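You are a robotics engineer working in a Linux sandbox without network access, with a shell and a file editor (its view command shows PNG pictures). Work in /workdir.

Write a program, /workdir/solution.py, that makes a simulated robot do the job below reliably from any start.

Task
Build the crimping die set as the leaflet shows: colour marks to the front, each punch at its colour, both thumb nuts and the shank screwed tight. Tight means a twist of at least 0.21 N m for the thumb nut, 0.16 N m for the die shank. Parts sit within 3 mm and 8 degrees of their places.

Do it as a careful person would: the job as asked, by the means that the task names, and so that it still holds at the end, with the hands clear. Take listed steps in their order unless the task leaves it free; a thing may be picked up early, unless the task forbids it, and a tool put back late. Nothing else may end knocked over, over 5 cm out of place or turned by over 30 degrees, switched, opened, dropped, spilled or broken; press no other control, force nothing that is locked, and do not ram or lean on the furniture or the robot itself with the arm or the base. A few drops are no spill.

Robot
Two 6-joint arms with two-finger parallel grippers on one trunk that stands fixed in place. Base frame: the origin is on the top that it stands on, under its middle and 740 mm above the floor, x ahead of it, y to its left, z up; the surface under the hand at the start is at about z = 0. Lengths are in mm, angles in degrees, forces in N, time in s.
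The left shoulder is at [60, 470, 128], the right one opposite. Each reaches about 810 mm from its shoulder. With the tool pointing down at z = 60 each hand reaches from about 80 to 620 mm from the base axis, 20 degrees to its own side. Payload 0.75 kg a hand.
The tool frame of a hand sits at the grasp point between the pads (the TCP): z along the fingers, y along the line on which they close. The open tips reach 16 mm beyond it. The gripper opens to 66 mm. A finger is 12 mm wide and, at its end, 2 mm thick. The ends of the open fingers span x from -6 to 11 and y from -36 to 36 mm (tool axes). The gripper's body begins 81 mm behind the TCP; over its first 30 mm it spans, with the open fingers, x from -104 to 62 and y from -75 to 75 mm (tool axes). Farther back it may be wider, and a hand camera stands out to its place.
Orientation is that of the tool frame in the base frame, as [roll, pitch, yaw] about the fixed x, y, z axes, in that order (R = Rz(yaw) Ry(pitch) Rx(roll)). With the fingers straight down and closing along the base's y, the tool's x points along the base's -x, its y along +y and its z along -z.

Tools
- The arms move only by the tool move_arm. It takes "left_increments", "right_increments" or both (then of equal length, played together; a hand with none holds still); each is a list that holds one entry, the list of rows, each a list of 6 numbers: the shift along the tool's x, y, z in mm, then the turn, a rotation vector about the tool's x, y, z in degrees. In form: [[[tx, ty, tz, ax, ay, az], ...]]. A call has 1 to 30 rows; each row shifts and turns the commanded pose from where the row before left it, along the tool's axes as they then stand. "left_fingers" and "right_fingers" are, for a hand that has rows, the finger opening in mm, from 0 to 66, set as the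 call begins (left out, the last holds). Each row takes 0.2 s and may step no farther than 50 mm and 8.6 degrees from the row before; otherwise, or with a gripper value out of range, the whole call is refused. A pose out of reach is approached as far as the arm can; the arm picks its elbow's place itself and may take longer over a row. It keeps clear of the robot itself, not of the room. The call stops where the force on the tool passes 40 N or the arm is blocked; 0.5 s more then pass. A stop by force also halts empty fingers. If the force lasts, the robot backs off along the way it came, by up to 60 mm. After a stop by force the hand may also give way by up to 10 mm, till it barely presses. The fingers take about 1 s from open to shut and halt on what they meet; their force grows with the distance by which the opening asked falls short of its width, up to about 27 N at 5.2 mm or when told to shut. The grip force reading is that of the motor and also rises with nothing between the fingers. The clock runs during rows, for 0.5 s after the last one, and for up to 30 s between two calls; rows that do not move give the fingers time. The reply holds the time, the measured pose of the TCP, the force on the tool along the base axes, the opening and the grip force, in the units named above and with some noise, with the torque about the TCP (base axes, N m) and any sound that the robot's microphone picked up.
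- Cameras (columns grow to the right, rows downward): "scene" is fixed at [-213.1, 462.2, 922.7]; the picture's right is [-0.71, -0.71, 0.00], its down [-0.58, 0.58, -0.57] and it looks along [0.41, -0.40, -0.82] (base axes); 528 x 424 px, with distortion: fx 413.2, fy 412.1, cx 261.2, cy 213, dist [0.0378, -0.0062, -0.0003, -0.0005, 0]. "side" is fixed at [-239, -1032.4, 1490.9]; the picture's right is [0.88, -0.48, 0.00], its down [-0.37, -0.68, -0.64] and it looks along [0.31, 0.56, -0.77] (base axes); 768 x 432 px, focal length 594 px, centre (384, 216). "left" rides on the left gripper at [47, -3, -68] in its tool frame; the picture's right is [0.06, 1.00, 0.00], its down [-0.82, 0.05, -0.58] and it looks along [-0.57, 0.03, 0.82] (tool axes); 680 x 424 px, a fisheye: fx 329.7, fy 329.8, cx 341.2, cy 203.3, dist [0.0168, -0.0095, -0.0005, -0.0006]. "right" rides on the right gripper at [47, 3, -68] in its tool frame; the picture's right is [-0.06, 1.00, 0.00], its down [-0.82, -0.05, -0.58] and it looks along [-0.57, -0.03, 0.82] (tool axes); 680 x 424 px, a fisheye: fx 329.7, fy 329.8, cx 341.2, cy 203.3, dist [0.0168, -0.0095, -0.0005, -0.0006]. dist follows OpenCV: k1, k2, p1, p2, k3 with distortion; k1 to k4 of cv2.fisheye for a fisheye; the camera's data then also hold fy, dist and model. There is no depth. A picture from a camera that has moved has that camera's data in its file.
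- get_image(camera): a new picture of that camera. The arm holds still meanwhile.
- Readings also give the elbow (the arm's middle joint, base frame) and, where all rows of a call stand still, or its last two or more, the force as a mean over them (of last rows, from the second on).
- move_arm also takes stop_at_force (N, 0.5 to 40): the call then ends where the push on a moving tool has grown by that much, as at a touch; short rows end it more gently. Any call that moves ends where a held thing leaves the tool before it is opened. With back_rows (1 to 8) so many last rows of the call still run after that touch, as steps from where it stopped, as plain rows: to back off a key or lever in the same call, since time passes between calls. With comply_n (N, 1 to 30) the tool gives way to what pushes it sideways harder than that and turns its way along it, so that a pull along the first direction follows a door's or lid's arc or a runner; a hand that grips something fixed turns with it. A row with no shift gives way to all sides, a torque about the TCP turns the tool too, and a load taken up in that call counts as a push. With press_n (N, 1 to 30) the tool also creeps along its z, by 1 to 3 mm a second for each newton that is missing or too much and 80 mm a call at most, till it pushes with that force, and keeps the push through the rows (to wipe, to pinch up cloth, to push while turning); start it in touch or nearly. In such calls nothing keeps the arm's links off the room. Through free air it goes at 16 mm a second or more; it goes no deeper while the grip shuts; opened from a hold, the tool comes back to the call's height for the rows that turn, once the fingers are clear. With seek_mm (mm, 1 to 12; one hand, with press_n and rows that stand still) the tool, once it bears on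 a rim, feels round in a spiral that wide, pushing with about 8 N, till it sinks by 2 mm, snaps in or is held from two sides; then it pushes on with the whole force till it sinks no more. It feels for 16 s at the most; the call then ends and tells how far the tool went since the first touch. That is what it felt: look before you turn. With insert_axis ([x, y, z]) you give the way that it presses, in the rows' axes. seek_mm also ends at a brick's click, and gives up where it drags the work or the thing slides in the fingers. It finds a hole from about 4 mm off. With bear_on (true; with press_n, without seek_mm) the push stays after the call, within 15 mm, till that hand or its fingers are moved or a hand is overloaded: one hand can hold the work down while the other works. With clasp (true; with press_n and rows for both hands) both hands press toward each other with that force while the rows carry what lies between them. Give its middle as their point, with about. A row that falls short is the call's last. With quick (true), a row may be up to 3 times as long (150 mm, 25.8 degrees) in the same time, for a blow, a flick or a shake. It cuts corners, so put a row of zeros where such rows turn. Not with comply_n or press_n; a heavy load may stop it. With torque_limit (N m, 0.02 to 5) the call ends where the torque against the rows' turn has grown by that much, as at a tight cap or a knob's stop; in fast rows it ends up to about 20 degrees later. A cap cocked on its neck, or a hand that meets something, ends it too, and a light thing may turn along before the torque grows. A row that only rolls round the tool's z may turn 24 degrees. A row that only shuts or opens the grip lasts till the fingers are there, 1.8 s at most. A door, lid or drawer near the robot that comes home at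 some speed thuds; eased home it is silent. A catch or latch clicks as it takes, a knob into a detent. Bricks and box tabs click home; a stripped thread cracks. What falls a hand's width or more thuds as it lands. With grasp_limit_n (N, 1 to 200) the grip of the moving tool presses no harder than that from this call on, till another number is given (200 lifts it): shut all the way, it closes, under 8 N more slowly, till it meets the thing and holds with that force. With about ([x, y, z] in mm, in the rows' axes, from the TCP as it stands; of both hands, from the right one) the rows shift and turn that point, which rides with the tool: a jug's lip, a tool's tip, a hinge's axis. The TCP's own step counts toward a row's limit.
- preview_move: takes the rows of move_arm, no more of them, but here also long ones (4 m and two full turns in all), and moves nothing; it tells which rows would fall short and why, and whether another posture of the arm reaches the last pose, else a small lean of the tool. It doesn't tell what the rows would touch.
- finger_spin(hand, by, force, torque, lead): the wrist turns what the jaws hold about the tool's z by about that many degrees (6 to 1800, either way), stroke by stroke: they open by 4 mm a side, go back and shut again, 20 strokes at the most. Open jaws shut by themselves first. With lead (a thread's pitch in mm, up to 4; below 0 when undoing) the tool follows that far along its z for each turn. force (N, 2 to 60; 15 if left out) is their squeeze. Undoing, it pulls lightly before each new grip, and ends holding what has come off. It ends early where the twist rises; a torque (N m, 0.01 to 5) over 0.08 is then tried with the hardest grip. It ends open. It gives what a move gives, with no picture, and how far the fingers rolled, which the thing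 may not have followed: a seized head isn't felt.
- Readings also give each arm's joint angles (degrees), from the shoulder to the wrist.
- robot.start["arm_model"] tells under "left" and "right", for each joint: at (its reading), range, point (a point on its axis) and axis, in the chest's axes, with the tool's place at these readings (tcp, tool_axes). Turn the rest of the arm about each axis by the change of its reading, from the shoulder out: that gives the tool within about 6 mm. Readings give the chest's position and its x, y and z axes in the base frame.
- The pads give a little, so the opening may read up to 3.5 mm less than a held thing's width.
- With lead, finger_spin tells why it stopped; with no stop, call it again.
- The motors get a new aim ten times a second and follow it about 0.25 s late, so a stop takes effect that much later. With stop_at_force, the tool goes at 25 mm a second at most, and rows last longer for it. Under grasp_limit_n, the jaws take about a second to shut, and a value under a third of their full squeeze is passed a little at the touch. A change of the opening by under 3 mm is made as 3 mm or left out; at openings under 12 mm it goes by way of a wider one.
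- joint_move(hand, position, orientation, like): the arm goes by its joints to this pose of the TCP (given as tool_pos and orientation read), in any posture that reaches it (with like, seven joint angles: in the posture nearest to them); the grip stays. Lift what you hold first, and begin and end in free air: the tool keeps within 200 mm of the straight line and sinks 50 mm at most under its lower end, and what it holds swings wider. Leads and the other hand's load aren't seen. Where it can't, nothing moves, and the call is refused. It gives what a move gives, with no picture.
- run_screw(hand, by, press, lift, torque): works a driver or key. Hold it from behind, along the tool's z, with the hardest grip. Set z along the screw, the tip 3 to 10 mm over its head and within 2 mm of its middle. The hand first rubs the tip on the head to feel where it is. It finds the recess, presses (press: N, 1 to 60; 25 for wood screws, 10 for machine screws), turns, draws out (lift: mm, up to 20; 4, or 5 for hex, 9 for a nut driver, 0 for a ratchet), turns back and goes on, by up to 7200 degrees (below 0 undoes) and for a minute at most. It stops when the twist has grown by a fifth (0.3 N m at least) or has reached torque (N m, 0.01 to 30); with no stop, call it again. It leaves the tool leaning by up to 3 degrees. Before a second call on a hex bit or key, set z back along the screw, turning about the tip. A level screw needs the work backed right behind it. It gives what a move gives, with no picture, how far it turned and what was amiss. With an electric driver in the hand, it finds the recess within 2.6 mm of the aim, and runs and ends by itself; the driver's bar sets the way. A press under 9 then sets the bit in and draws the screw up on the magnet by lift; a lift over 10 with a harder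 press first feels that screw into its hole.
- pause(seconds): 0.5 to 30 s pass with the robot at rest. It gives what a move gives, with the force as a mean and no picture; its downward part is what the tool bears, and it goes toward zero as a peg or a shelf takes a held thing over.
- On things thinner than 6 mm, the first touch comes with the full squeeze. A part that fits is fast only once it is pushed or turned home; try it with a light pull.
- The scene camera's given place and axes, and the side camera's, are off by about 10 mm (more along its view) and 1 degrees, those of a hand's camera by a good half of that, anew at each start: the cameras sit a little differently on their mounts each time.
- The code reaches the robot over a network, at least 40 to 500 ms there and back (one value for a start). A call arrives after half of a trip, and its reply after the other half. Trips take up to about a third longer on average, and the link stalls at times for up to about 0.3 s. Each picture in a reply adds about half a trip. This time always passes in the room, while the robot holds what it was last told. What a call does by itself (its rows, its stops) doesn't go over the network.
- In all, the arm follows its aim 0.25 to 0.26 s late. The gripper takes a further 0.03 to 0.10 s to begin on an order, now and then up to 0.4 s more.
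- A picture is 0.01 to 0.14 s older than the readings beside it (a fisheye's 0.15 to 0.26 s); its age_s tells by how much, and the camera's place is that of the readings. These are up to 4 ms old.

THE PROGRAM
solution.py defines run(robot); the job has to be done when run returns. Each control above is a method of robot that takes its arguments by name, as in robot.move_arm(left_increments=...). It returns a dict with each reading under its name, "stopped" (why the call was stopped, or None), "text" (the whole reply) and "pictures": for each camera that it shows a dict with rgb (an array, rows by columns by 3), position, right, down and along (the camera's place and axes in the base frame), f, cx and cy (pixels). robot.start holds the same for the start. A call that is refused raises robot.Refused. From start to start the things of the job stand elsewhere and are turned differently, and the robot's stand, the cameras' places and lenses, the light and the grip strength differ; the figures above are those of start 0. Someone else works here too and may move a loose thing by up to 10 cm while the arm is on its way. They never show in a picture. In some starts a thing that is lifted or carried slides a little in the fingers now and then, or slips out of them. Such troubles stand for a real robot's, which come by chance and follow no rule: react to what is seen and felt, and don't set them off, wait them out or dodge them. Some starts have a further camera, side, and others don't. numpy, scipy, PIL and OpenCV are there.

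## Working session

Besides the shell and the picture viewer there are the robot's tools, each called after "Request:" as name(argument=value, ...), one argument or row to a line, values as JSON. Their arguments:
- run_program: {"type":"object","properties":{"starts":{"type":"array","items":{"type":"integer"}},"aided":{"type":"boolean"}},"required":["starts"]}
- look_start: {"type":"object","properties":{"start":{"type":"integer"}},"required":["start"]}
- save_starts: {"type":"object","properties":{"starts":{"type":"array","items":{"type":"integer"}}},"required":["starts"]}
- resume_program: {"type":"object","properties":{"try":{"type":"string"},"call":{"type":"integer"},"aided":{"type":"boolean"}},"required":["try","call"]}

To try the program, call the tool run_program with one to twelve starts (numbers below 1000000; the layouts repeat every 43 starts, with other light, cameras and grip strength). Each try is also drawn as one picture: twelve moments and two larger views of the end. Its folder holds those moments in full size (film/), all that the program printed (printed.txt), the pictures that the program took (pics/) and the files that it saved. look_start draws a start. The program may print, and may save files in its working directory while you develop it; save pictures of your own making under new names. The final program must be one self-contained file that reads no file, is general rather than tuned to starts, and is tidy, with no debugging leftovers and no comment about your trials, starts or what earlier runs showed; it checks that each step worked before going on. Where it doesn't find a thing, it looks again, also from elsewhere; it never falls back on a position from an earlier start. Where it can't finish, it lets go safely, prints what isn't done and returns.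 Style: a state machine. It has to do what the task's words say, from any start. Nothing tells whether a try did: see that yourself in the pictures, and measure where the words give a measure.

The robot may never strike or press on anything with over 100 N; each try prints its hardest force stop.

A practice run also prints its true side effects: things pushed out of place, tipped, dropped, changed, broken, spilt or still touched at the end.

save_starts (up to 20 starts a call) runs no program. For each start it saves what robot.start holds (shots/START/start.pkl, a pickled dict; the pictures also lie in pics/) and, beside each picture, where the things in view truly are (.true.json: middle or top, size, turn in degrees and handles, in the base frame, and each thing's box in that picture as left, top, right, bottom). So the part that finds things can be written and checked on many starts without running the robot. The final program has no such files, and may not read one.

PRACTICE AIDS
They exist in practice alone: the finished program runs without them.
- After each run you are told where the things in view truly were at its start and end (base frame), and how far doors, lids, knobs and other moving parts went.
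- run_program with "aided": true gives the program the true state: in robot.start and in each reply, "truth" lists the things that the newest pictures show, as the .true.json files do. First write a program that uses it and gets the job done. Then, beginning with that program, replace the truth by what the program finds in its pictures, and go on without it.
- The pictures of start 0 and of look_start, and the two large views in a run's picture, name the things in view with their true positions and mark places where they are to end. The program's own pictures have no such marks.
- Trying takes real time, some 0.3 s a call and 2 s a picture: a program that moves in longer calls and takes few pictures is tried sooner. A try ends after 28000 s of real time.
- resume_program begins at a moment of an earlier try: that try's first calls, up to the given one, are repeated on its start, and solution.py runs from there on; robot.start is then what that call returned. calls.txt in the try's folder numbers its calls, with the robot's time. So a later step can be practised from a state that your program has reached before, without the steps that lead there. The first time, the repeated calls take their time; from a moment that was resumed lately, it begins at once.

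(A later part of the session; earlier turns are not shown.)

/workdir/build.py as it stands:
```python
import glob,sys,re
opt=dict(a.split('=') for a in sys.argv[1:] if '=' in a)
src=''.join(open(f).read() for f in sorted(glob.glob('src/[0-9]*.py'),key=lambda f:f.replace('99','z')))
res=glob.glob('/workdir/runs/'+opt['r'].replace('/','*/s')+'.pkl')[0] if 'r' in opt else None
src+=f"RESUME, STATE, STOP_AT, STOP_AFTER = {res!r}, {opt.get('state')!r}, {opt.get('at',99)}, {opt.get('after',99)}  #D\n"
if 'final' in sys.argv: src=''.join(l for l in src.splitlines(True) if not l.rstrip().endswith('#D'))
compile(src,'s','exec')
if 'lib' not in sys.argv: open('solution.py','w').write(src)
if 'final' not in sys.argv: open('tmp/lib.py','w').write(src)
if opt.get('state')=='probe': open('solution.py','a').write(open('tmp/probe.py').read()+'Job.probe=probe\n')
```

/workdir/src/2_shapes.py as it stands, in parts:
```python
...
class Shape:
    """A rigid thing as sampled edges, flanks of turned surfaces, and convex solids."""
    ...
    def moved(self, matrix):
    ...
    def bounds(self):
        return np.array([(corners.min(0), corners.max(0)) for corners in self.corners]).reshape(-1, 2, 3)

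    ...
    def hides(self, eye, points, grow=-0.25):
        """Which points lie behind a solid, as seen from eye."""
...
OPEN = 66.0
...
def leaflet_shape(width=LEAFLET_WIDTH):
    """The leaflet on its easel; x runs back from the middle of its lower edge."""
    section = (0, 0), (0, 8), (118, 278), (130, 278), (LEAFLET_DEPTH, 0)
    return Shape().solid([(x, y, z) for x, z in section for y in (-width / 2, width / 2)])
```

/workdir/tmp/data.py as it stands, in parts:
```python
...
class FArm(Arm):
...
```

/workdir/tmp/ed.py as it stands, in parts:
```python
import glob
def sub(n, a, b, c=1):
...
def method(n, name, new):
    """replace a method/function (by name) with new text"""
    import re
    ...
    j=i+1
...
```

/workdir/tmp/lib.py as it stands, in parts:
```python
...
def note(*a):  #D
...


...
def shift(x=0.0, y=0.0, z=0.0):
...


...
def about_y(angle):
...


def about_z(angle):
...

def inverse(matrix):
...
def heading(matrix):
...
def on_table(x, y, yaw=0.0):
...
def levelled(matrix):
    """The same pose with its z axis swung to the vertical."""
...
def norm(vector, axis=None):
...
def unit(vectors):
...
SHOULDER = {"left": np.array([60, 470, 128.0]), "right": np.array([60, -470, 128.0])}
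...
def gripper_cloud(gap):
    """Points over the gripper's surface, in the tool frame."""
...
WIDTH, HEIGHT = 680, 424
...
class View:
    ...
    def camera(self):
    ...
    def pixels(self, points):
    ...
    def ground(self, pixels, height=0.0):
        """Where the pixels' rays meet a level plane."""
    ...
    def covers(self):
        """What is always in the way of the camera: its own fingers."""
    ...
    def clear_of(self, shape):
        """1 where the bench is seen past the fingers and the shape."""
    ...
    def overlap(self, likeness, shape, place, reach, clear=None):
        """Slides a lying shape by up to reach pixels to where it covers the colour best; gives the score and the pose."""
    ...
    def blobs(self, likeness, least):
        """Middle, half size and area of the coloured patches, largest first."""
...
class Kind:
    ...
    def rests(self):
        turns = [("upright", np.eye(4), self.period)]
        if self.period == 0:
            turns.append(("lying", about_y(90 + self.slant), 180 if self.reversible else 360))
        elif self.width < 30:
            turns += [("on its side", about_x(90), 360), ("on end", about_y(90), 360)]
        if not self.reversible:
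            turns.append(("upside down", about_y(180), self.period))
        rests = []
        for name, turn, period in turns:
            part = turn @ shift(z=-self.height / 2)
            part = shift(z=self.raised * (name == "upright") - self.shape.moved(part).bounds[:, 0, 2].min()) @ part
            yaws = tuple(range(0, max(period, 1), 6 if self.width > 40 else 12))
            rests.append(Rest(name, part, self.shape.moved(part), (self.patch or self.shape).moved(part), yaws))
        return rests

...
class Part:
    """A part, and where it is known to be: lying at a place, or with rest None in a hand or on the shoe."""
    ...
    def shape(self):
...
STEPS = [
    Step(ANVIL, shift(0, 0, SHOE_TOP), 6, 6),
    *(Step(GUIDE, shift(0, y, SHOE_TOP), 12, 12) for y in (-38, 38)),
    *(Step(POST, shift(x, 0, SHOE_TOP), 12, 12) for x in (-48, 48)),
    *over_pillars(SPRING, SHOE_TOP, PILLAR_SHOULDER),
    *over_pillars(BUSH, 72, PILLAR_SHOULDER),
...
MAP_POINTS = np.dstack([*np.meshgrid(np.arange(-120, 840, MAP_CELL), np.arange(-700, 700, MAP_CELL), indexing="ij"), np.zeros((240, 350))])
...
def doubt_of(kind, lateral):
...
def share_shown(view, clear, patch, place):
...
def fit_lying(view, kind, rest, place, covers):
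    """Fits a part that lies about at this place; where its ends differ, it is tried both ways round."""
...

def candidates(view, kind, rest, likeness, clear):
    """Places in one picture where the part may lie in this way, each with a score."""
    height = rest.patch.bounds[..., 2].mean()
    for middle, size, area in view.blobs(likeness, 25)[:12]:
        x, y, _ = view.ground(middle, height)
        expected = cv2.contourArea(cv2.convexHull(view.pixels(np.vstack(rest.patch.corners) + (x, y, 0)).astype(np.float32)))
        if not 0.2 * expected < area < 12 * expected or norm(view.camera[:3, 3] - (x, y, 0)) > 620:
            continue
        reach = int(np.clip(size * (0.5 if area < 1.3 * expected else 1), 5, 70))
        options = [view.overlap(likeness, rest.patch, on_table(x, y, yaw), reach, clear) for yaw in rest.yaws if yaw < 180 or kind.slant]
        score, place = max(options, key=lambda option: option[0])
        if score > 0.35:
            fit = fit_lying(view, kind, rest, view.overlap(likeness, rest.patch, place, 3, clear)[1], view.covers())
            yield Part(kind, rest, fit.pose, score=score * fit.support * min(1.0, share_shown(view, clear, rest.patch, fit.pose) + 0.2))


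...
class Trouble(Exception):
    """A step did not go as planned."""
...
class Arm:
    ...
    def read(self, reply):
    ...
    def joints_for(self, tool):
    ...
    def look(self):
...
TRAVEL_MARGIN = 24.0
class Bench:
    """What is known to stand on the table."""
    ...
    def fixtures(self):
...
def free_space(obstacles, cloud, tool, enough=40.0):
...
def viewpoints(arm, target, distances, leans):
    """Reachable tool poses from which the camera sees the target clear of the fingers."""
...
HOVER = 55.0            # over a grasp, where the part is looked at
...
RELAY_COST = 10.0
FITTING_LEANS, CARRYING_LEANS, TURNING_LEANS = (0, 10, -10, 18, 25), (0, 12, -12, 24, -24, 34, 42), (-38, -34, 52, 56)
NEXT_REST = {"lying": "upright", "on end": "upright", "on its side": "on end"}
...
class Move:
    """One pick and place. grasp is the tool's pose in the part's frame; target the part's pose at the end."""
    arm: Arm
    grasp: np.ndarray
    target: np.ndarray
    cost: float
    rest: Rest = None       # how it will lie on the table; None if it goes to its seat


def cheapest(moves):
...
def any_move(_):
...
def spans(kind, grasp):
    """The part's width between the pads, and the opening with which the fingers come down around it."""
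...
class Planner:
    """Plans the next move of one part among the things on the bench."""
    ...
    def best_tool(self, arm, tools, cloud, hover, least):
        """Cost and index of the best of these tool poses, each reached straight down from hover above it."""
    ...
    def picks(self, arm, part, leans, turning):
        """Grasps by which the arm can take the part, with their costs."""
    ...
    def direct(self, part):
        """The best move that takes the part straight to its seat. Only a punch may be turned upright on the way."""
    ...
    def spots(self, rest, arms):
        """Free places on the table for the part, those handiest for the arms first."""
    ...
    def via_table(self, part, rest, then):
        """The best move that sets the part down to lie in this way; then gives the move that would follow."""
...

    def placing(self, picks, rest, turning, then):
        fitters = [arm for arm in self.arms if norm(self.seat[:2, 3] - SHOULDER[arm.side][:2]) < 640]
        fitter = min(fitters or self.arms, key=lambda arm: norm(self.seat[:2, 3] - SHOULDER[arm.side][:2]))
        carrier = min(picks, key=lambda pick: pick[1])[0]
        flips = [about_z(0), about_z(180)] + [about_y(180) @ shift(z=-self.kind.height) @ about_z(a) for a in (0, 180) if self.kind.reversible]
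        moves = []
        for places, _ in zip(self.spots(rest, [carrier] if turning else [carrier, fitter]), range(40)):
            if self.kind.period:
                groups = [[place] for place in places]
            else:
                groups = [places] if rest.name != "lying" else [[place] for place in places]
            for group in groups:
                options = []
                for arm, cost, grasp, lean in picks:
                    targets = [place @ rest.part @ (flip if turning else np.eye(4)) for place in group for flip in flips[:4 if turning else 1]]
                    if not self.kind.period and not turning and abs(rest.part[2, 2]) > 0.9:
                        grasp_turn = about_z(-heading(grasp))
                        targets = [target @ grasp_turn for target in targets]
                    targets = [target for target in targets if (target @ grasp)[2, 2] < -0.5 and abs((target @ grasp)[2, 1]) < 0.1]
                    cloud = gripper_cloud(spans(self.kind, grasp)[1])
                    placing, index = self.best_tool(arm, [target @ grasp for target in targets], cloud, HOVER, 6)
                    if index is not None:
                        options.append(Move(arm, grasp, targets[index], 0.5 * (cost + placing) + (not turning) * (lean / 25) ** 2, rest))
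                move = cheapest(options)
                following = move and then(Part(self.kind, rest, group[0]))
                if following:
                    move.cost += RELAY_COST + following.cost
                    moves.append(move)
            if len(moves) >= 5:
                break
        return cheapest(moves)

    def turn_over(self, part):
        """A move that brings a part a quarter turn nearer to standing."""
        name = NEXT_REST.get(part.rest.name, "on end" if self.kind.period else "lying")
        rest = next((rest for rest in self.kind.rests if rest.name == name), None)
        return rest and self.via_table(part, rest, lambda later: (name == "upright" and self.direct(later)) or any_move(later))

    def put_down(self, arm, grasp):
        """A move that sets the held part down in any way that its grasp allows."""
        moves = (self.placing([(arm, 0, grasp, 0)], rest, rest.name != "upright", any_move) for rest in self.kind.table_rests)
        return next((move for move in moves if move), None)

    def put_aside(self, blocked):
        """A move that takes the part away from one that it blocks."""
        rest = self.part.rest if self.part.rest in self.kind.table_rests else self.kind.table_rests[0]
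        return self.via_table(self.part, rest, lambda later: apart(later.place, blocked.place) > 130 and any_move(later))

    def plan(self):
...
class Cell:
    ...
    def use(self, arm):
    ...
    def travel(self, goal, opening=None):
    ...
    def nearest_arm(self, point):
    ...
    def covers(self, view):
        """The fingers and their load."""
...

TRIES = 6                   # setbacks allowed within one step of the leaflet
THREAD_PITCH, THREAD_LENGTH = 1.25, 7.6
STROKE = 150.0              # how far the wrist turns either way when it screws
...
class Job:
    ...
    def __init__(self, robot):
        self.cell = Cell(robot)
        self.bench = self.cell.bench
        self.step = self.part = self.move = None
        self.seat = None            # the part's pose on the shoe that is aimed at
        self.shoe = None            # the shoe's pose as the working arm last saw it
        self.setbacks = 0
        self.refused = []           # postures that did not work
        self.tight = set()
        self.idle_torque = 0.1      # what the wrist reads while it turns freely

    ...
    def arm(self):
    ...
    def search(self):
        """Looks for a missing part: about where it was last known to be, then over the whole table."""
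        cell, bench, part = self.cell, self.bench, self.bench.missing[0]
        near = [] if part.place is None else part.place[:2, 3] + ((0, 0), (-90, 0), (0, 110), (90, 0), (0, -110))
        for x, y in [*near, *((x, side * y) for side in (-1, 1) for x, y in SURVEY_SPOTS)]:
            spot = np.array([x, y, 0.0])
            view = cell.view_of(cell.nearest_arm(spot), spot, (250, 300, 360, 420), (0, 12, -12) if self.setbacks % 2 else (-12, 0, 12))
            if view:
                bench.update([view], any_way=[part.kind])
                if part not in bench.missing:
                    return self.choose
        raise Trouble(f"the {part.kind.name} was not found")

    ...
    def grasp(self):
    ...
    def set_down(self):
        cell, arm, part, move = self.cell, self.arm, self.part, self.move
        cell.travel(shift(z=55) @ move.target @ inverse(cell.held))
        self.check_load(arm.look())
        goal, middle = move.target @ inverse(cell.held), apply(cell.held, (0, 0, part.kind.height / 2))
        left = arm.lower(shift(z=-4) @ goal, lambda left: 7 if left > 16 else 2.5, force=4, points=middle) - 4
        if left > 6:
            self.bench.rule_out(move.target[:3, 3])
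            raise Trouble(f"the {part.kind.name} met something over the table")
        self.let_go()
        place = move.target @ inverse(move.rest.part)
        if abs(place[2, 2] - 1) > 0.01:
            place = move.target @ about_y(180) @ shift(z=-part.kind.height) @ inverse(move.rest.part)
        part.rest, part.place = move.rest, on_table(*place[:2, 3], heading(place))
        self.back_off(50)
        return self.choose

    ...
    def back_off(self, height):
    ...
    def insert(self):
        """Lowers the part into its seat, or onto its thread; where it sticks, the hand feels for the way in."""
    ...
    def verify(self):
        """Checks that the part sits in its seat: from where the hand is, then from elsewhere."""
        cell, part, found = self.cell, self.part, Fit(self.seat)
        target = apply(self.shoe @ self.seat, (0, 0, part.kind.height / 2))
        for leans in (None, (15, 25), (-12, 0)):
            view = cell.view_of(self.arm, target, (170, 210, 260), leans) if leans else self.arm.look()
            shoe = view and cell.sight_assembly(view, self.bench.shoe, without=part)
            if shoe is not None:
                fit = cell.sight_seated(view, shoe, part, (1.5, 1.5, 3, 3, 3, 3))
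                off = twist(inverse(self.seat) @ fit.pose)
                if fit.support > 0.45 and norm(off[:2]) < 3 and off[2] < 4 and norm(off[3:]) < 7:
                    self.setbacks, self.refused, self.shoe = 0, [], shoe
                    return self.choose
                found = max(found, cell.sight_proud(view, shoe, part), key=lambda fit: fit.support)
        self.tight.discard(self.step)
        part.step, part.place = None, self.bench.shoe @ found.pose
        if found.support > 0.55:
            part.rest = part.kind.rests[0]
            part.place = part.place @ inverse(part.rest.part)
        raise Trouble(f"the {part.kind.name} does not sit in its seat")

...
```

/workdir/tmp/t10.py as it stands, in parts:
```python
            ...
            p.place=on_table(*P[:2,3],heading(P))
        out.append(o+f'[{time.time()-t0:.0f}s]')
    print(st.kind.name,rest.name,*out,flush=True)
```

```bash
cd /workdir && cat > tmp/e.py <<'EOF'
from ed import *
method('7','placing','''
    def placing(self, picks, rest, turning, then):
        kind = self.kind
        fitter = min(self.arms, key=lambda arm: norm(self.seat[:2, 3] - SHOULDER[arm.side][:2]))
        carrier = min(picks, key=lambda pick: pick[1])[0]
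        alike = not kind.period and rest.name != "lying"
        moves = []
        for places, _ in zip(self.spots(rest, [carrier] if turning else [carrier, fitter]), range(40)):
            for group in [places] if alike else [[place] for place in places]:
                move = cheapest(self.setting(*pick, rest, group, turning) for pick in picks)
                following = move and then(Part(kind, rest, move.place))
                if following:
                    move.cost += RELAY_COST + following.cost
                    moves.append(move)
            if len(moves) >= 5:
                break
        return cheapest(moves)

    def setting(self, arm, cost, grasp, lean, rest, places, turning):
        """The best move that sets the part down at one of the places with this grasp, the fingers level."""
        kind = self.kind
        spin = about_z(0 if kind.period else np.degrees(np.arctan2(grasp[0, 1], grasp[1, 1])))
        ends = [np.eye(4), about_y(180) @ shift(z=-kind.height)][:1 + kind.reversible]
        turns = (0,) if kind.period == 360 else (0, 180)
        ways = [(place, place @ rest.part @ end @ about_z(turn) @ spin) for place, end, turn in product(places, ends, turns)]
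        ways = [(place, target) for place, target in ways if (target @ grasp)[2, 2] < -0.5 and abs((target @ grasp)[2, 1]) < 0.1]
        placing, index = self.best_tool(arm, [target @ grasp for _, target in ways], gripper_cloud(spans(kind, grasp)[1]), HOVER, 6)
        if index is None:
            return None
        return Move(arm, grasp, ways[index][1], 0.5 * (cost + placing) + (not turning) * (lean / 25) ** 2, rest, ways[index][0])
''')
sub('7','''None if it goes to its seat
''','''None if it goes to its seat
    place: np.ndarray = None
''')
sub('9','''        place = move.target @ inverse(move.rest.part)
        if abs(place[2, 2] - 1) > 0.01:
            place = move.target @ about_y(180) @ shift(z=-part.kind.height) @ inverse(move.rest.part)
        part.rest, part.place = move.rest, on_table(*place[:2, 3], heading(place))
        self.back_off(50)
''','''        part.rest, part.place = move.rest, move.place
        self.back_off(50)
        self.relays += 1
        if self.relays > RELAYS:
            raise Trouble(f"the {self.step.kind.name} gets no nearer to its seat")
''')
sub('9','''TRIES = 6                   # setbacks allowed within one step of the leaflet
''','''TRIES, RELAYS = 7, 8        # setbacks, and moves by way of the table, allowed within one step of the leaflet
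''')
sub('9','''        self.setbacks = 0
        self.refused = []''','''        self.setbacks = self.relays = 0
        self.refused = []''')
sub('9','self.setbacks, self.refused, self.shoe = 0, [], shoe','self.setbacks, self.relays, self.refused, self.shoe = 0, 0, [], shoe')
EOF
cd tmp && python e.py && cd .. && python - <<'EOF'
s=open('tmp/t10.py').read()
i=s.index("            o+='>';"); j=s.index("        out.append")
open('tmp/t10.py','w').write(s[:i]+"            o+='>';p.rest=m.rest;p.place=m.place\n"+s[j:])
EOF
python build.py lib && timeout 570 python tmp/t10.py
```

```text
anvil on its side r-34>r-38>r0[0s] l-38>l52>l0[0s] l-38>l52>l0[0s]
anvil on end r-38>r0[0s] l52>l0[0s] l52>l0[0s]
anvil upside down r-34>r-38>r0[1s] l-38>l0>r56>r0[6s] l-38>l0>r56>r0[5s]
strip guide on its side r-34>r12>r52>r0[8s] l-34>l12>l52>l0[9s] l-34>l12>l52>l0[9s]
strip guide on end r0>r52>r0[9s] l52>l0[0s] l52>l0[0s]
strip guide upside down r-38>r0>r52>r0[9s] l-38>r56>l0[0s] l-38>r56>l0[0s]
stop post lying r-38>r0[2s] l-38>r10[1s] l-38>r10[1s]
spring lying r-38>r0[1s] l-38>l0[1s] l52>l0[1s]
guide bush lying r-12>l56>l0[8s] l0>l56>l0[10s] l56>l0[1s]
guide bush upside down r-38>l12>l56>l0[9s] l-38>l0>l56>l0[11s] l-38>l0>l56>l0[11s]
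red punch lying r-34[0s] l-34[0s] l-34[0s]
red punch upside down FAIL[0s] FAIL[1s] FAIL[0s]
thumb nut lying r0>l52>l0[7s] l12>l52>l0[5s] l52>l0[0s]
thumb nut upside down r-38>l12>l52>l0[9s] l-38>l52>l0[1s] l-38>l52>l0[0s]
shank lying r-38>r0[1s] l-38>r0[0s] l-38>r0[0s]
shank upside down r-38>r0>r52>r0[6s] l-38>FAIL[0s] l52>FAIL[0s]
```

```bash
cd /workdir && cat src/3_vision.py src/3b_colour.py
```

```text
# ---------------------------------------------------------------- the hand cameras

WIDTH, HEIGHT = 680, 424
FOCAL, CENTRE = np.array([329.7, 329.8]), np.array([341.2, 203.3])
DISTORTION = np.array([-0.0006, -0.0005, -0.0095, 0.0168, 1.0])
MOUNTS = {"left": pose((47, -2.9, -68.25), (-28.07, -26.45, 83.62)), "right": pose((47, 2.9, -69), (-26.9, -28.5, 90.2))}


def project(points):
    """Pixels of points in the camera's frame."""
    out = np.hypot(points[..., 0], points[..., 1]) + 1e-9
    angle = np.arctan2(out, points[..., 2])
    return CENTRE + FOCAL * points[..., :2] * (angle * np.polyval(DISTORTION, np.minimum(angle, 1.4) ** 2) / out)[..., None]


def rays(pixels):
    """Unit directions of pixels in the camera's frame."""
    flat = (np.asarray(pixels, float) - CENTRE) / FOCAL
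    angle = bent = norm(flat, -1) + 1e-9
    for _ in range(4):
        angle = bent / np.polyval(DISTORTION, angle ** 2)
    return np.concatenate([flat * (np.sin(angle) / bent)[..., None], np.cos(angle)[..., None]], -1)


GRID = 4
GRID_RAYS = rays(np.dstack(np.meshgrid(np.arange(1.5, WIDTH, GRID), np.arange(1.5, HEIGHT, GRID))))


def in_picture(pixels, border=4):
    return ((pixels > border) & (pixels < (WIDTH - border, HEIGHT - border))).all(-1) & (norm(pixels - CENTRE, -1) < 335)


def sample(image, pixels):
    grid = pixels.reshape(len(pixels), -1, 2).astype(np.float32)
    values = cv2.remap(image, grid, None, cv2.INTER_LINEAR, borderMode=cv2.BORDER_REPLICATE)
    return values.reshape(pixels.shape[:-1] + image.shape[2:])


def nearest_edges(lab, pixels, normals, spread):
    """For each pixel, the offset along its normal to the likeliest edge, and that edge's strength."""
    steps = np.arange(-2 * spread - 1.5, 2 * spread + 1.51, 0.5)
    along = normals[:, ::-1] * (1, -1)
    probes = (pixels[:, None, None] + steps[:, None, None] * normals[:, None, None]
              + np.array([-1.0, 0.0, 1.0])[:, None] * along[:, None, None])
    profile = sample(lab, probes).mean(2)
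    slope = norm(profile[:, 3:] - profile[:, :-3], 2) / 1.5
    steps = (steps[3:] + steps[:-3]) / 2
    before, here, after = slope[:, :-2], slope[:, 1:-1], slope[:, 2:]
    score = ((here >= before) & (here > after)) * np.sqrt(np.minimum(here, 12)) * np.exp(-0.5 * (steps[1:-1] / spread) ** 2)
    best = np.arange(len(score)), score.argmax(1)
    a, b, c = before[best], here[best], after[best]
    offset = steps[1:-1][best[1]] + 0.5 * np.clip(0.5 * (a - c) / np.minimum(a - 2 * b + c, -1e-6), -0.5, 0.5)
    return offset, (score[best] > 0) * np.clip((b - 1) / 3, 0, 1)


@dataclass
class Fit:
    """A shape's pose found in a picture, the share of its edges that were seen, and how sure it is."""
    pose: np.ndarray
    support: float = 0.0
    count: int = 0
    information: np.ndarray = field(default_factory=lambda: np.zeros((6, 6)))


class View:
    """A picture from a hand camera, with the joint angles at which it was taken."""

    def __init__(self, arm, rgb):
        self.arm, self.rgb, self.joints, self.gap = arm, rgb, arm.joints, arm.gap

    @property
    def tool(self):
        return self.arm.tool_at(self.joints)

    @property
    def camera(self):
        return self.tool @ self.arm.mount

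    @cached_property
    def lab(self):
        lab = cv2.cvtColor(self.rgb.astype(np.float32) / 255, cv2.COLOR_RGB2Lab) * np.float32([1, 1.3, 1.3])
        return cv2.GaussianBlur(lab, (0, 0), 0.7)

    def pixels(self, points):
        return project(apply(inverse(self.camera), points))

    def ground(self, pixels, height=0.0):
        """Where the pixels' rays meet a level plane."""
        camera = self.camera
        direction = rays(pixels) @ camera[:3, :3].T
        return camera[:3, 3] + direction * ((height - camera[2, 3]) / np.minimum(direction[..., 2], -1e-3))[..., None]

    def covers(self):
        """What is always in the way of the camera: its own fingers."""
        return fingers(self.gap).moved(self.tool)

    def visible(self, shape, place, covers):
        """The shape's edge samples, in its own frame, that the camera sees past the covers."""
        camera = self.camera
        eye = apply(inverse(place), camera[:3, 3])
        points, tangents = shape.outline(eye)
        world = apply(place, points)
        keep = in_picture(project(apply(inverse(camera), world)))
        points, tangents, world = points[keep], tangents[keep], world[keep]
        keep = ~(shape.hides(eye, points) | covers.hides(camera[:3, 3], world, grow=0.6))
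        return points[keep], tangents[keep]

    def image_edges(self, place, points, tangents):
        relative = inverse(self.camera) @ place
        pixels = project(apply(relative, points))
        along = unit(project(apply(relative, points + 0.2 * tangents)) - pixels)
        return pixels, along[:, ::-1] * (-1, 1)

    def slide(self, shape, place, covers, reach):
        """Swings a pose about the camera, by up to reach pixels, to where its edges lie best on the picture's."""
        points, tangents = self.visible(shape, place, covers)
        if len(points) < 8:
            return place
        pixels, normals = self.image_edges(place, points[::1 + len(points) // 250], tangents[::1 + len(points) // 250])
        smooth = cv2.GaussianBlur(self.lab, (0, 0), 1.6)
        shifts = np.array(list(product(range(-reach, reach + 1, 2), repeat=2)))
        gx, gy = (sample(cv2.Sobel(smooth, -1, i, 1 - i) / 8, pixels[:, None] + shifts) for i in (1, 0))
        nx, ny = normals.T[:, :, None, None]
        score = np.clip(norm(gx * nx + gy * ny, 2) - norm(gx * ny - gy * nx, 2), 0, 2.5).mean(0)
        score *= 1 - 0.15 * (norm(shifts, 1) / reach) ** 2
        middle, camera = pixels.mean(0), self.camera
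        swing = pose(turn=np.degrees(np.cross(rays(middle), rays(middle + shifts[score.argmax()]))))
        return camera @ swing @ inverse(camera) @ place

    def fit(self, shape, place, covers, doubt, spreads=(4, 3, 2, 1.5, 1.2, 1.2), start=None):
        """Fits the shape's edges to the picture. doubt is the error expected of place, along and about its own axes."""
        prior = np.diag(1 / np.square(doubt, dtype=float))
        guess = place if start is None else start
        for spread in spreads:
            points, tangents = self.visible(shape, guess, covers)
            if len(points) < 8:
                return Fit(place)
            pixels, normals = self.image_edges(guess, points, tangents)
            offset, strength = nearest_edges(self.lab, pixels, normals, spread)
            relative = inverse(self.camera) @ guess
            nudged = np.array([apply(relative @ untwist(nudge), points) for nudge in np.eye(6) * 1e-3])
            jacobian = ((project(nudged) - pixels) * normals).sum(2).T / 1e-3
            strayed, step = twist(inverse(place) @ guess), np.zeros(6)
            for _ in range(4):
                weight = 2 * strength / (1 + ((offset - jacobian @ step) / (0.4 * spread)) ** 2) ** 2
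                information = jacobian.T @ (jacobian * weight[:, None])
                step = np.linalg.solve(information + prior, jacobian.T @ (weight * offset) - prior @ strayed)
            guess = guess @ untwist(step)
        support = ((abs(offset - jacobian @ step) < 0.8) & (strength > 0.2)).mean()
        return Fit(guess, support, len(points), information)

    @cached_property
    def open_pixels(self):
        """1 where the picture shows something other than the fingers or the lens's dark corners."""
        directions = GRID_RAYS.reshape(-1, 3)
        hidden = fingers(self.gap).moved(inverse(self.arm.mount)).hides(np.zeros(3), 300 * directions, grow=0.8)
        clear = (~hidden & (directions[:, 2] > 0.53)).reshape(GRID_RAYS.shape[:2])
        return cv2.resize(clear.astype(np.float32), (WIDTH, HEIGHT), interpolation=cv2.INTER_NEAREST)

    @cached_property
    def over_bench(self):
        """1 where an open pixel's ray ends within the working area."""
        x, y, _ = np.moveaxis(self.ground(project(GRID_RAYS)), -1, 0)
        inside = ((x > -130) & (x < 820) & (abs(y) < 700)).astype(np.float32)
        return cv2.resize(inside, (WIDTH, HEIGHT), interpolation=cv2.INTER_NEAREST) * self.open_pixels

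    @cached_property
    def tint(self):
        """Per pixel: brightness, saturation and hue, with the table as the reference for light and white."""
        red, green, blue = np.moveaxis(np.log(cv2.GaussianBlur(self.rgb.astype(np.float32), (0, 0), 0.7) + 6), -1, 0)
        tint = np.dstack([green, red - green, blue - green])
        bench = tint[::3, ::3][self.over_bench[::3, ::3] > 0]
        brown = bench[(bench[:, 1] - bench[:, 2] > 0.12) & (bench[:, 0] > 3.3)]
        table = np.median(brown if len(brown) else tint.reshape(-1, 3), axis=0)
        bright, red, blue = np.moveaxis(tint - table + np.float32(TABLE_TINT), -1, 0)
        return bright, np.hypot(red, blue), np.degrees(np.arctan2(red, -blue))

    def likeness(self, colour):
        """Per pixel, from 0 to 1: how well it has this colour."""
        return COLOURS[colour](*self.tint).astype(np.float32) * self.open_pixels

    def clear_of(self, shape):
        """1 where the bench is seen past the fingers and the shape."""
        camera = self.camera
        ends = apply(camera, 1200 * GRID_RAYS.reshape(-1, 3))
        clear = ~shape.hides(camera[:3, 3], ends, grow=2.5).reshape(GRID_RAYS.shape[:2])
        return cv2.resize(clear.astype(np.float32), (WIDTH, HEIGHT), interpolation=cv2.INTER_NEAREST) * self.over_bench

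    def silhouette(self, shape, place, origin, size):
        """The shape drawn into a window of the picture."""
        image = np.zeros(size[::-1], np.uint8)
        relative = inverse(self.camera) @ place
        for corners in shape.corners:
            outline = cv2.convexHull(((project(apply(relative, corners)) - origin) * 8).astype(np.int32))
            cv2.fillConvexPoly(image, outline, 1, shift=3)
        return image

    def overlap(self, likeness, shape, place, reach, clear=None):
        """Slides a lying shape by up to reach pixels to where it covers the colour best; gives the score and the pose."""
        pixels = self.pixels(apply(place, np.vstack(shape.corners)))
        rim = int(np.clip(0.2 * np.ptp(pixels, axis=0).min(), 3, 10))
        low, high = np.floor(pixels.min(0) - rim - 1).astype(int), np.ceil(pixels.max(0) + rim + 1).astype(int)
        if (high - low).max() > 900:
            return 0.0, place
        inside = self.silhouette(shape, place, low, high - low)
        around = cv2.dilate(inside, np.ones((2 * rim + 1,) * 2, np.uint8)) - inside
        size, middle = tuple((high - low + 2 * reach).tolist()), tuple((low + high - 1) / 2)
        window = np.float32([[1, 0, reach - low[0]], [0, 1, reach - low[1]]])
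        colour, seen = (cv2.warpAffine(image, window, size) for image in (likeness, self.open_pixels if clear is None else clear))
        hit, spill, shown = (cv2.matchTemplate(image, mask.astype(np.float32), cv2.TM_CCORR)
                             for image, mask in ((colour, inside), (colour, around), (seen, inside)))
        score = hit / (np.maximum(shown, 0.6 * inside.sum()) + spill + 1)
        _, best, _, at = cv2.minMaxLoc(score)
        height = np.vstack(shape.corners)[:, 2].mean() + place[2, 3]
        before, after = self.ground(np.array([middle, np.add(middle, at) - reach]), height)
        return best, shift(*(after - before)) @ place

    def blobs(self, likeness, least):
        """Middle, half size and area of the coloured patches, largest first."""
        _, _, stats, middles = cv2.connectedComponentsWithStats((likeness > 0.5).astype(np.uint8))
        found = [(middle, max(box[2:4]) // 2, box[4]) for box, middle in zip(stats[1:], middles[1:]) if box[4] >= least]
        return sorted(found, key=lambda blob: -blob[2])


def ramp(values, start, end):
    return np.clip((values - start) / (end - start), 0, 1)


def band(values, low, high, soft):
    return ramp(values, low - soft, low + soft) * ramp(values, high + soft, high - soft)


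def steel(bright, saturation, hue):
    return ramp(saturation, 0.19, 0.12) * ramp(bright, -0.45, -0.2)


def black(bright, saturation, hue):
    return np.maximum(ramp(saturation, 0.22, 0.16) * ramp(bright, 0.0, -0.2), ramp(saturation, 0.5, 0.4) * ramp(bright, -0.8, -1.05))


TABLE_TINT = (0, 0.19, -0.19)
COLOURS = {
    "table": lambda bright, saturation, hue: band(saturation, 0.17, 0.36, 0.02) * band(hue, 25, 65, 3) * ramp(bright, -0.9, -0.7),
    "wood": lambda bright, saturation, hue: band(saturation, 0.34, 0.62, 0.03) * band(hue, 27, 48, 3) * ramp(bright, -0.7, -0.5),
    "shoe": lambda bright, saturation, hue: band(saturation, 0.12, 0.36, 0.03) * band(hue, -135, -100, 8) * ramp(bright, -0.8, -0.5),
    "blue": lambda bright, saturation, hue: ramp(saturation, 0.28, 0.42) * band(hue, -172, -128, 6),
    "orange": lambda bright, saturation, hue: ramp(saturation, 0.48, 0.62) * band(hue, 27, 62, 3),
    "brass": lambda bright, saturation, hue: ramp(saturation, 0.42, 0.58) * band(hue, 4, 27, 3),
    "red": lambda bright, saturation, hue: ramp(saturation, 0.22, 0.36) * band(hue, 68, 102, 4),
    "yellow": lambda bright, saturation, hue: ramp(saturation, 0.2, 0.32) * band(hue, -10, 16, 3) * ramp(bright, -0.35, 0),
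    "green": lambda bright, saturation, hue: ramp(saturation, 0.2, 0.32) * band(hue, -72, -28, 5),
    "steel": steel,
    "black": black,
    "black and steel": lambda *tint: np.minimum(steel(*tint) + black(*tint), 1),
}
```

```bash
cd /workdir && cat > tmp/e.py <<'EOF'
from ed import *
method('7','turn_over','''
    def turn_over(self, part):
        """A move that brings a part a quarter turn nearer to standing."""
        def onward(later):
            if later.rest.name == "upright":
                return self.direct(later) or (self.can_pick(later, CARRYING_LEANS, False) and any_move(later))
            return self.can_pick(later, TURNING_LEANS, True) and any_move(later)

        name = NEXT_REST.get(part.rest.name, "on end" if self.kind.period else "lying")
        rest = next((rest for rest in self.kind.rests if rest.name == name), None)
        return rest and self.via_table(part, rest, onward)

    def can_pick(self, part, leans, turning):
        return any(pick for arm in self.arms for pick in self.picks(arm, part, leans, turning))
''')
sub('4','''        if not self.reversible:
            turns.append(("upside down"''','''        if not self.reversible and not self.raised:
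            turns.append(("upside down"''')
method('4b','candidates','''
def candidates(view, kind, rest, likeness, clear, headings=1):
    """Places in one picture where the part may lie in this way, each with a score; of each patch, the best headings."""
    height = rest.patch.bounds[..., 2].mean()
    for middle, size, area in view.blobs(likeness, 25)[:12]:
        x, y, _ = view.ground(middle, height)
        expected = cv2.contourArea(cv2.convexHull(view.pixels(np.vstack(rest.patch.corners) + (x, y, 0)).astype(np.float32)))
        if not 0.2 * expected < area < 12 * expected or norm(view.camera[:3, 3] - (x, y, 0)) > 620:
            continue
        reach = int(np.clip(size * (0.5 if area < 1.3 * expected else 1), 5, 70))
        options = [view.overlap(likeness, rest.patch, on_table(x, y, yaw), reach, clear) for yaw in rest.yaws if yaw < 180 or not kind.period]
        for score, place in sorted(options, key=lambda option: -option[0])[:headings]:
            if score > 0.35:
                fit = fit_lying(view, kind, rest, view.overlap(likeness, rest.patch, place, 3, clear)[1], view.covers())
                yield Part(kind, rest, fit.pose, score=score * fit.support * min(1.0, share_shown(view, clear, rest.patch, fit.pose) + 0.2))


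def identify(part, views, obstacles):
    """Of all the ways in which a part may lie about its place, the one that suits all of these near pictures best."""
    kind = part.kind
    clears = [view.clear_of(obstacles) for view in views]
    likenesses = [view.likeness(kind.colour) * clear * (norm(view.ground(PIXELS, 10)[..., :2] - part.place[:2, 3], 2) < 75)
                  for view, clear in zip(views, clears)]
    options = [option for rest in kind.rests for view, likeness, clear in zip(views, likenesses, clears)
               for option in candidates(view, kind, rest, likeness.astype(np.float32), clear, 6)]
    for option in options:
        scores = []
        for view, likeness, clear in zip(views, likenesses, clears):
            score, place = view.overlap(likeness.astype(np.float32), option.rest.patch, option.place, 8, clear)
            fits = [view.fit(option.rest.shape, start, view.covers() + obstacles, doubt_of(kind, 2), (3, 2, 1.5, 1.2)) for start in (option.place, place)]
            scores.append(np.sqrt(score) * max(fit.support for fit in fits))
        option.score = np.mean(scores)
    note("identify", kind.name, [v.n for v in views], {r.name: round(max([o.score for o in options if o.rest is r] or [0]), 2) for r in kind.rests})  #D
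    return max(options, key=lambda option: option.score, default=Part(kind))
''')
sub('3','''GRID = 4
''','''PIXELS = np.dstack(np.meshgrid(np.arange(WIDTH), np.arange(HEIGHT)))
GRID = 4
''')
method('8','view_of','''
    def view_of(self, arm, target, distances=(350, 420), leans=(-12, 0, 12), unlike=None):
        """Goes to the handiest clear viewpoint, if need be one unlike another picture's, and looks; None if there is none."""
        def effort(option):
            tool, distance, lean = option
            likeness = unit(target - unlike.camera[:3, 3]) @ unit(target - (tool @ arm.mount)[:3, 3]) if unlike else 0
            moving = abs(arm.joints_for(tool) - arm.joints) @ (1, 1, 1, 0.7, 0.7, 0.4) / 4
            return moving + 40 * distances.index(distance) + 25 * leans.index(lean) + 900 * max(0, likeness - 0.6)

        target, obstacles, cloud = np.array(target, float), self.bench.obstacles(), self.cloud()
        for tool, _, _ in sorted(viewpoints(arm, target, distances, leans), key=effort):
            hidden = distances[0] < 200 and self.bench.fixtures().hides((tool @ arm.mount)[:3, 3], target[None] + (0, 0, 10)).any() and target[2] < 20
            if free_space(obstacles, cloud, tool) > TRAVEL_MARGIN + 5 and not hidden:
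                self.use(arm)
                self.travel(tool, OPEN)
                return arm.look()
        return None

    def inspect(self, part):
        """Looks at a part from near by and from two sides to tell how it lies; tells whether it is there."""
        target, views = np.r_[part.place[:2, 3], 8], []
        for _ in range(2):
            view = self.view_of(self.nearest_arm(target), target, (170, 210, 260, 320), (22, 10, -5), *views)
            views += [view] * bool(view)
        found = identify(part, views, self.bench.obstacles(part)) if views else part
        part.rest, part.place = (found.rest, levelled(found.place)) if found.score > 0.3 else (None, part.place)
        return part.rest is not None
''')
sub('9','''                if part not in bench.missing:
                    return self.choose''','''                if part.rest and cell.inspect(part):
                    return self.choose''')
EOF
cd tmp && python e.py && cd .. && python build.py lib && timeout 570 python tmp/t10.py shank bush guide; cat src/2_shapes.py | sed -n 150,252p
```

```text
strip guide on its side r-34>r12>r52>r0[9s] l-34>l12>l52>l0[9s] l-34>l12>l52>l0[9s]
strip guide on end r0>r52>r0[9s] l52>l0[0s] l52>l0[0s]
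strip guide upside down r-38>r0>r52>r0[9s] l-38>r56>l0[0s] l-38>r56>l0[0s]
guide bush lying r-12>l56>l0[8s] l0>l56>l0[11s] l56>l0[1s]
guide bush upside down r-38>l12>l56>l0[10s] l-38>l0>l56>l0[11s] l-38>l0>l56>l0[11s]
shank lying r-38>r0[1s] l-38>r0[1s] l-38>r0[1s]
shank upside down r-38>r0>r52>r0[6s] l-38>FAIL[0s] l52>FAIL[0s]


def finger_edges(gap):
    """The edges that the fingers show to their own camera."""
    shape = Shape()
    for side in (1, -1):
        near, far, outer, inner = ((x, side * (gap / 2 + y), z) for x, y, z in (
            (8.74, 0.23, 16.36), (-1.14, -0.19, 15.07), (17.8, 22.8, -31.5), (-23.5, 6.15, -45.4)))
        shape.line(near, outer, 22).line(near, far, 4).line(far, inner, 22)
    return shape


def gripper_cloud(gap):
    """Points over the gripper's surface, in the tool frame."""
    points = shut_gripper_cloud()
    on_finger = (points[:, 2] > -81) & (points[:, 0] < 36)
    return points + np.outer(np.sign(points[:, 1]) * on_finger, (0, gap / 2, 0))


@cache
def shut_gripper_cloud():
    sections = np.array(FINGER_SECTIONS)[::-1]
    points = []
    for z, side in product(np.r_[16, 12, np.arange(6, -82, -7)], (1, -1)):
        x0, x1, y0, y1 = (np.interp(z, sections[:, 0], column) for column in sections.T[1:])
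        xs, ys = np.linspace(x0, x1, 3 + int((x1 - x0) // 14)), np.linspace(y0, y1, 2 + int((y1 - y0) // 10))
        points += [(x, side * (y + 0.01), z) for x, y in product(xs, ys) if x in (x0, x1) or y in (y0, y1)]
    for box, spacing in zip(BODY_BOXES, (13, 9, 10, 30)):
        grid = np.array(list(product(*(np.linspace(a, b, 2 + (b - a) // spacing) for a, b in box))))
        points += list(grid[(grid[:, :, None] == np.array(box)).any((1, 2))])
    return np.array(points)


# ---------------------------------------------------------------- the die set

SHOE_TOP, PIN_TOP, PUNCH_PITCH = 22.0, 34.0, 24.0
PILLAR_X, PILLAR_SHOULDER, PILLAR_TOP = 76.0, 106.0, 125.5
FRONT_MARK = (76.0, -38.0, SHOE_TOP)


def shoe_shape():
    shape = Shape().block(109.8, 51.8, 1.7, SHOE_TOP, spacing=6).rectangle(38.5, 13.45, 28).rectangle(35.5, 10.55, 28)
    for side in (1, -1):
        x = side * PILLAR_X
        shape.box(38.5, 1.5, SHOE_TOP, 28, y=12 * side).box(1.5, 13.5, SHOE_TOP, 28, x=37 * side)
        shape.rod(7.8, SHOE_TOP, 103.3, x).circle(7.8, 103.3, x).rod(7.8, 103.3, 108.7, x, top=3.9)
        shape.rod(3.9, 108.7, PILLAR_TOP - 0.6, x).circle(3.3, PILLAR_TOP + 0.3, x)
        for pin in ((48 * side, 0), (16 * side, 38), (16 * side, -38)):
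            shape.rod(2.85, SHOE_TOP, PIN_TOP - 1.5, *pin).circle(1.85, PIN_TOP, *pin)
    return shape


def anvil_shape():
    shape = Shape().block(35, 10, 0, 21)
    for x in (-24, 0, 24):
        shape.rectangle(7, 10, 24, x).box(7, 10, 21, 24, x)
    return shape


def guide_shape():
    shape = Shape().block(26, 7, 0, 15, spacing=3)
    for side in (1, -1):
        shape.circle(3.25, 15, 16 * side).circle(3.25, 0, 16 * side).box(2, 7, 15, 19, 8.5 * side)
    return shape


def plate_shape(thickness, bore):
    shape = Shape().block(98, 23, 0, thickness, spacing=6)
    for x, z in product((-PILLAR_X, PILLAR_X), (0, thickness)):
        shape.circle(bore, z, x)
    return shape


def punch_plate_shape():
    shape = plate_shape(12, 12.1)
    for x in (-PUNCH_PITCH, 0, PUNCH_PITCH):
        shape.circle(5, 12, x).rectangle(6.7, 3.9, 12, x, -16.5)
    return shape


def nut_shape():
    shape = Shape().rod(16, 5, 15).circle(15.1, 5).circle(15.4, 16).circle(4.2, 16).box(10, 10, 15, 16)
    return shape.rod(8, 0, 5).circle(8, 0).circle(4.2, 0)


def shank_shape():
    shape = Shape().drum(13, 0, 20).rod(10.5, 20, 28).rod(13, 28, 37).circle(13, 28)
    return shape.rod(13, 37, 40, top=11.3).circle(11.3, 40).circle(3.8, 0)


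SHOE = shoe_shape()
SHOE_BLOCK = Shape().box(110, 52, 1.7, SHOE_TOP)
MAST = Shape().rod(52, 0, 50).rod(46, 50, 120).rod(30, 120, 900)
ARM_BASES = sum((Shape().rod(106, 0, 20, x, y).rod(72, 20, 190, x, y) for x, y, _ in SHOULDER.values()), Shape())
LEAFLET_WIDTH, LEAFLET_DEPTH = 420.0, 195.0


def leaflet_shape(width=LEAFLET_WIDTH):
    """The leaflet on its easel; x runs back from the middle of its lower edge."""
    section = (0, 0), (0, 8), (118, 278), (130, 278), (LEAFLET_DEPTH, 0)
    return Shape().solid([(x, y, z) for x, z in section for y in (-width / 2, width / 2)])
```

```bash
cd /workdir && cat > tmp/e.py <<'EOF'
from ed import *
sub('8','''    def view_of(self, arm, target, distances=(350, 420), leans=(-12, 0, 12), unlike=None):
        """Goes to the handiest clear viewpoint, if need be one unlike another picture's, and looks; None if there is none."""''',
'''    def view_of(self, arm, target, distances=(350, 420), leans=(-12, 0, 12), past=Shape(), unlike=None):
        """Takes a picture from the handiest viewpoint that sees the target past a shape and unlike another picture; or None."""''')
sub('8','''            hidden = distances[0] < 200 and self.bench.fixtures().hides((tool @ arm.mount)[:3, 3], target[None] + (0, 0, 10)).any() and target[2] < 20
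            if free_space(obstacles, cloud, tool) > TRAVEL_MARGIN + 5 and not hidden:''',
'''            if free_space(obstacles, cloud, tool) > TRAVEL_MARGIN + 5 and not past.hides((tool @ arm.mount)[:3, 3], target[None], grow=6).any():''')
sub('8','''        target, views = np.r_[part.place[:2, 3], 8], []
''','''        target, obstacles, views = np.r_[part.place[:2, 3], 12], self.bench.obstacles(part), []
''')
sub('8','(22, 10, -5), *views)','(22, 10, -5), obstacles, *views)')
sub('8','identify(part, views, self.bench.obstacles(part))','identify(part, views, obstacles)')
EOF
cd tmp && python e.py && cd .. && python build.py lib && sed -n 1,135p src/2_shapes.py; cat > tmp/t11.py <<'EOF'
import sys; sys.path.insert(0,'tmp')
from data import *
arms=[FArm(h,np.zeros(15)) for h in('right','left')]
st=STEPS[16];rest=st.kind.rests[2]
b=Bench();b.shoe=on_table(250,-60,-80);b.bare=np.ones(MAP_POINTS.shape[:2]);b.leaflet=leaflet_shape().moved(shift(500))
for q,s in zip(b.parts,STEPS[:16]):q.step,q.place=s,s.seat
p=b.parts[16];p.rest,p.place=rest,on_table(170,150,130)
m=Planner(arms,b,p,st,[]).plan();print(m.rest.name,m.place[:3,3],heading(m.place))
p.rest,p.place=m.rest,m.place
P=Planner(arms,b,p,st,[])
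for L,t in((TURNING_LEANS,True),((0,12,-12),False)):print([(a.side,c,l) for a in arms for c,g,l in P.picks(a,p,L,t)])
EOF
python tmp/t11.py
```

```text
# ---------------------------------------------------------------- shapes

class Shape:
    """A rigid thing as sampled edges, flanks of turned surfaces, and convex solids."""

    FACES = 18

    def __init__(self):
        self.edges = np.zeros((0, 6))       # point, tangent
        self.flanks = np.zeros((0, 9))      # point on the axis, axis, radius, slope, side
        self.planes = np.zeros((0, self.FACES, 4))
        self.corners = []

    def line(self, a, b, count):
        a, b = np.array(a, float), np.array(b, float)
        points = a + np.arange(1, count + 1)[:, None] / (count + 1) * (b - a)
        self.edges = np.vstack([self.edges, np.c_[points, np.tile(unit(b - a), (count, 1))]])
        return self

    def loop(self, corners, spacing):
        for a, b in zip(corners, corners[1:] + corners[:1]):
            self.line(a, b, max(2, round(norm(np.subtract(a, b)) / spacing)))
        return self

    def rectangle(self, a, b, z, x=0, y=0, spacing=4):
        return self.loop([(x - a, y - b, z), (x + a, y - b, z), (x + a, y + b, z), (x - a, y + b, z)], spacing)

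    def circle(self, radius, z, x=0, y=0):
        angles = np.linspace(0, 2 * np.pi, int(8 + 1.4 * radius), endpoint=False)
        c, s, zero = np.cos(angles), np.sin(angles), 0 * angles
        self.edges = np.vstack([self.edges, np.c_[x + radius * c, y + radius * s, z + zero, -s, c, zero]])
        return self

    def solid(self, corners):
        corners = np.array(corners, float)
        planes = np.unique(ConvexHull(corners).equations.round(4), axis=0)
        planes = planes[np.arange(self.FACES) % len(planes)]
        self.planes = np.concatenate([self.planes, planes[None]])
        self.corners.append(corners)
        return self

    def box(self, a, b, low, high, x=0, y=0):
        steps = 2 + int(a // 25)
        return self.solid(list(product(np.linspace(x - a, x + a, steps), (y - b, y + b), (low, high))))

    def block(self, a, b, low, high, x=0, y=0, spacing=4):
        """A box with all its edges."""
        self.rectangle(a, b, low, x, y, spacing).rectangle(a, b, high, x, y, spacing)
        for i, j in product((x - a, x + a), (y - b, y + b)):
            self.line((i, j, low), (i, j, high), max(1, round((high - low) / spacing)))
        return self.box(a, b, low, high, x, y)

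    def rod(self, radius, low, high, x=0, y=0, top=None):
        """A cylinder, or with top a cone, whose flanks count as edges."""
        top = radius if top is None else top
        count = int(np.clip((high - low) / 3, 1, 14))
        for u, side in product(np.arange(1, count + 1) / (count + 1), (1, -1)):
            flank = x, y, low + u * (high - low), 0, 0, 1, radius + u * (top - radius), (top - radius) / (high - low), side
            self.flanks = np.vstack([self.flanks, flank])
        angles = np.arange(16) * np.pi / 8
        return self.solid([(x + r * np.cos(a), y + r * np.sin(a), z) for r, z in ((radius, low), (top, high)) for a in angles])

    def drum(self, radius, low, high):
        """A cylinder with both its rims."""
        return self.rod(radius, low, high).circle(radius, low).circle(radius, high)

    def moved(self, matrix):
        result, turn = Shape(), matrix[:3, :3].T
        result.edges = np.c_[apply(matrix, self.edges[:, :3]), self.edges[:, 3:] @ turn]
        result.flanks = np.c_[apply(matrix, self.flanks[:, :3]), self.flanks[:, 3:6] @ turn, self.flanks[:, 6:]]
        normals = self.planes[..., :3] @ turn
        result.planes = np.dstack([normals, self.planes[..., 3] - normals @ matrix[:3, 3]])
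        result.corners = [apply(matrix, corners) for corners in self.corners]
        return result

    def __add__(self, other):
        result = Shape()
        result.edges = np.vstack([self.edges, other.edges])
        result.flanks = np.vstack([self.flanks, other.flanks])
        result.planes = np.concatenate([self.planes, other.planes])
        result.corners = self.corners + other.corners
        return result

    @cached_property
    def bounds(self):
        return np.array([(corners.min(0), corners.max(0)) for corners in self.corners]).reshape(-1, 2, 3)

    @cached_property
    def cloud(self):
        """Points that cover the solids closely enough to test for collisions."""
        points = [np.vstack(self.corners), self.edges[:, :3], self.flanks[:, :3]]
        return np.vstack(points)

    def outline(self, eye):
        """Points and tangents of all edges and flanks as seen from eye."""
        centre, axis, (radius, slope, side) = self.flanks[:, :3], self.flanks[:, 3:6], self.flanks[:, 6:].T
        height = ((eye - centre) * axis).sum(1)
        across = eye - centre - height[:, None] * axis
        cos = (radius + slope * height) / (norm(across, 1) + 1e-9)
        sin = side * np.sqrt(np.maximum(1 - cos ** 2, 0))
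        out = cos[:, None] * unit(across) + sin[:, None] * np.cross(axis, unit(across))
        flanks = np.c_[centre + radius[:, None] * out, unit(axis + slope[:, None] * out)][abs(cos) < 1]
        both = np.vstack([self.edges, flanks])
        return both[:, :3], both[:, 3:]

    def hides(self, eye, points, grow=-0.25):
        """Which points lie behind a solid, as seen from eye."""
        hidden = np.zeros(len(points), bool)
        for planes in self.planes:
            start = planes[:, :3] @ eye + planes[:, 3] - grow
            rate = (points - eye) @ planes[:, :3].T + 1e-9
            crossing = -start / rate
            enter = np.where(rate < 0, crossing, 0).max(1, initial=0)
            hidden |= enter < np.where(rate > 0, crossing, 1).min(1, initial=1)
        return hidden

    def clearance(self, points, enough=40.0):
        """Least distance of the points from the solids, up to enough; below zero inside."""
        low, high = self.bounds[:, 0] - enough, self.bounds[:, 1] + enough
        least = enough
        for i in np.flatnonzero((points.max(0) > low).all(1) & (points.min(0) < high).all(1)):
            near = points[((points > low[i]) & (points < high[i])).all(1)]
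            if len(near):
                least = min(least, (near @ self.planes[i, :, :3].T + self.planes[i, :, 3]).max(1).min())
        return least


# ---------------------------------------------------------------- the gripper

OPEN = 66.0
TIP = np.array([3.5, 0.0, 16.0])     # middle of the fingers' ends, in the tool frame
FINGER_SECTIONS = (                  # z, then the spans in x and, from the gripping face outward, in y
    (16, -1.2, 8.8, 0.0, 1.0), (-38, -21, 19.2, 5.4, 26), (-47, -24, 26, 6, 28), (-64, -27, 33, 8, 30), (-81, -22, 22, 8, 30))
BODY_BOXES = (                       # rail, hand camera, front bracket, motor
    ((-22, 22), (-75, 75), (-111, -81)), ((38, 62), (-12, 12), (-82, -58)),
lying [172.  88.   0.] -149.99999999999997
[('left', np.float64(1.4537813702940496), -38), ('left', np.float64(2.8932080559848203), -34), ('left', np.float64(0.9308698429590728), 52)]
[]
```

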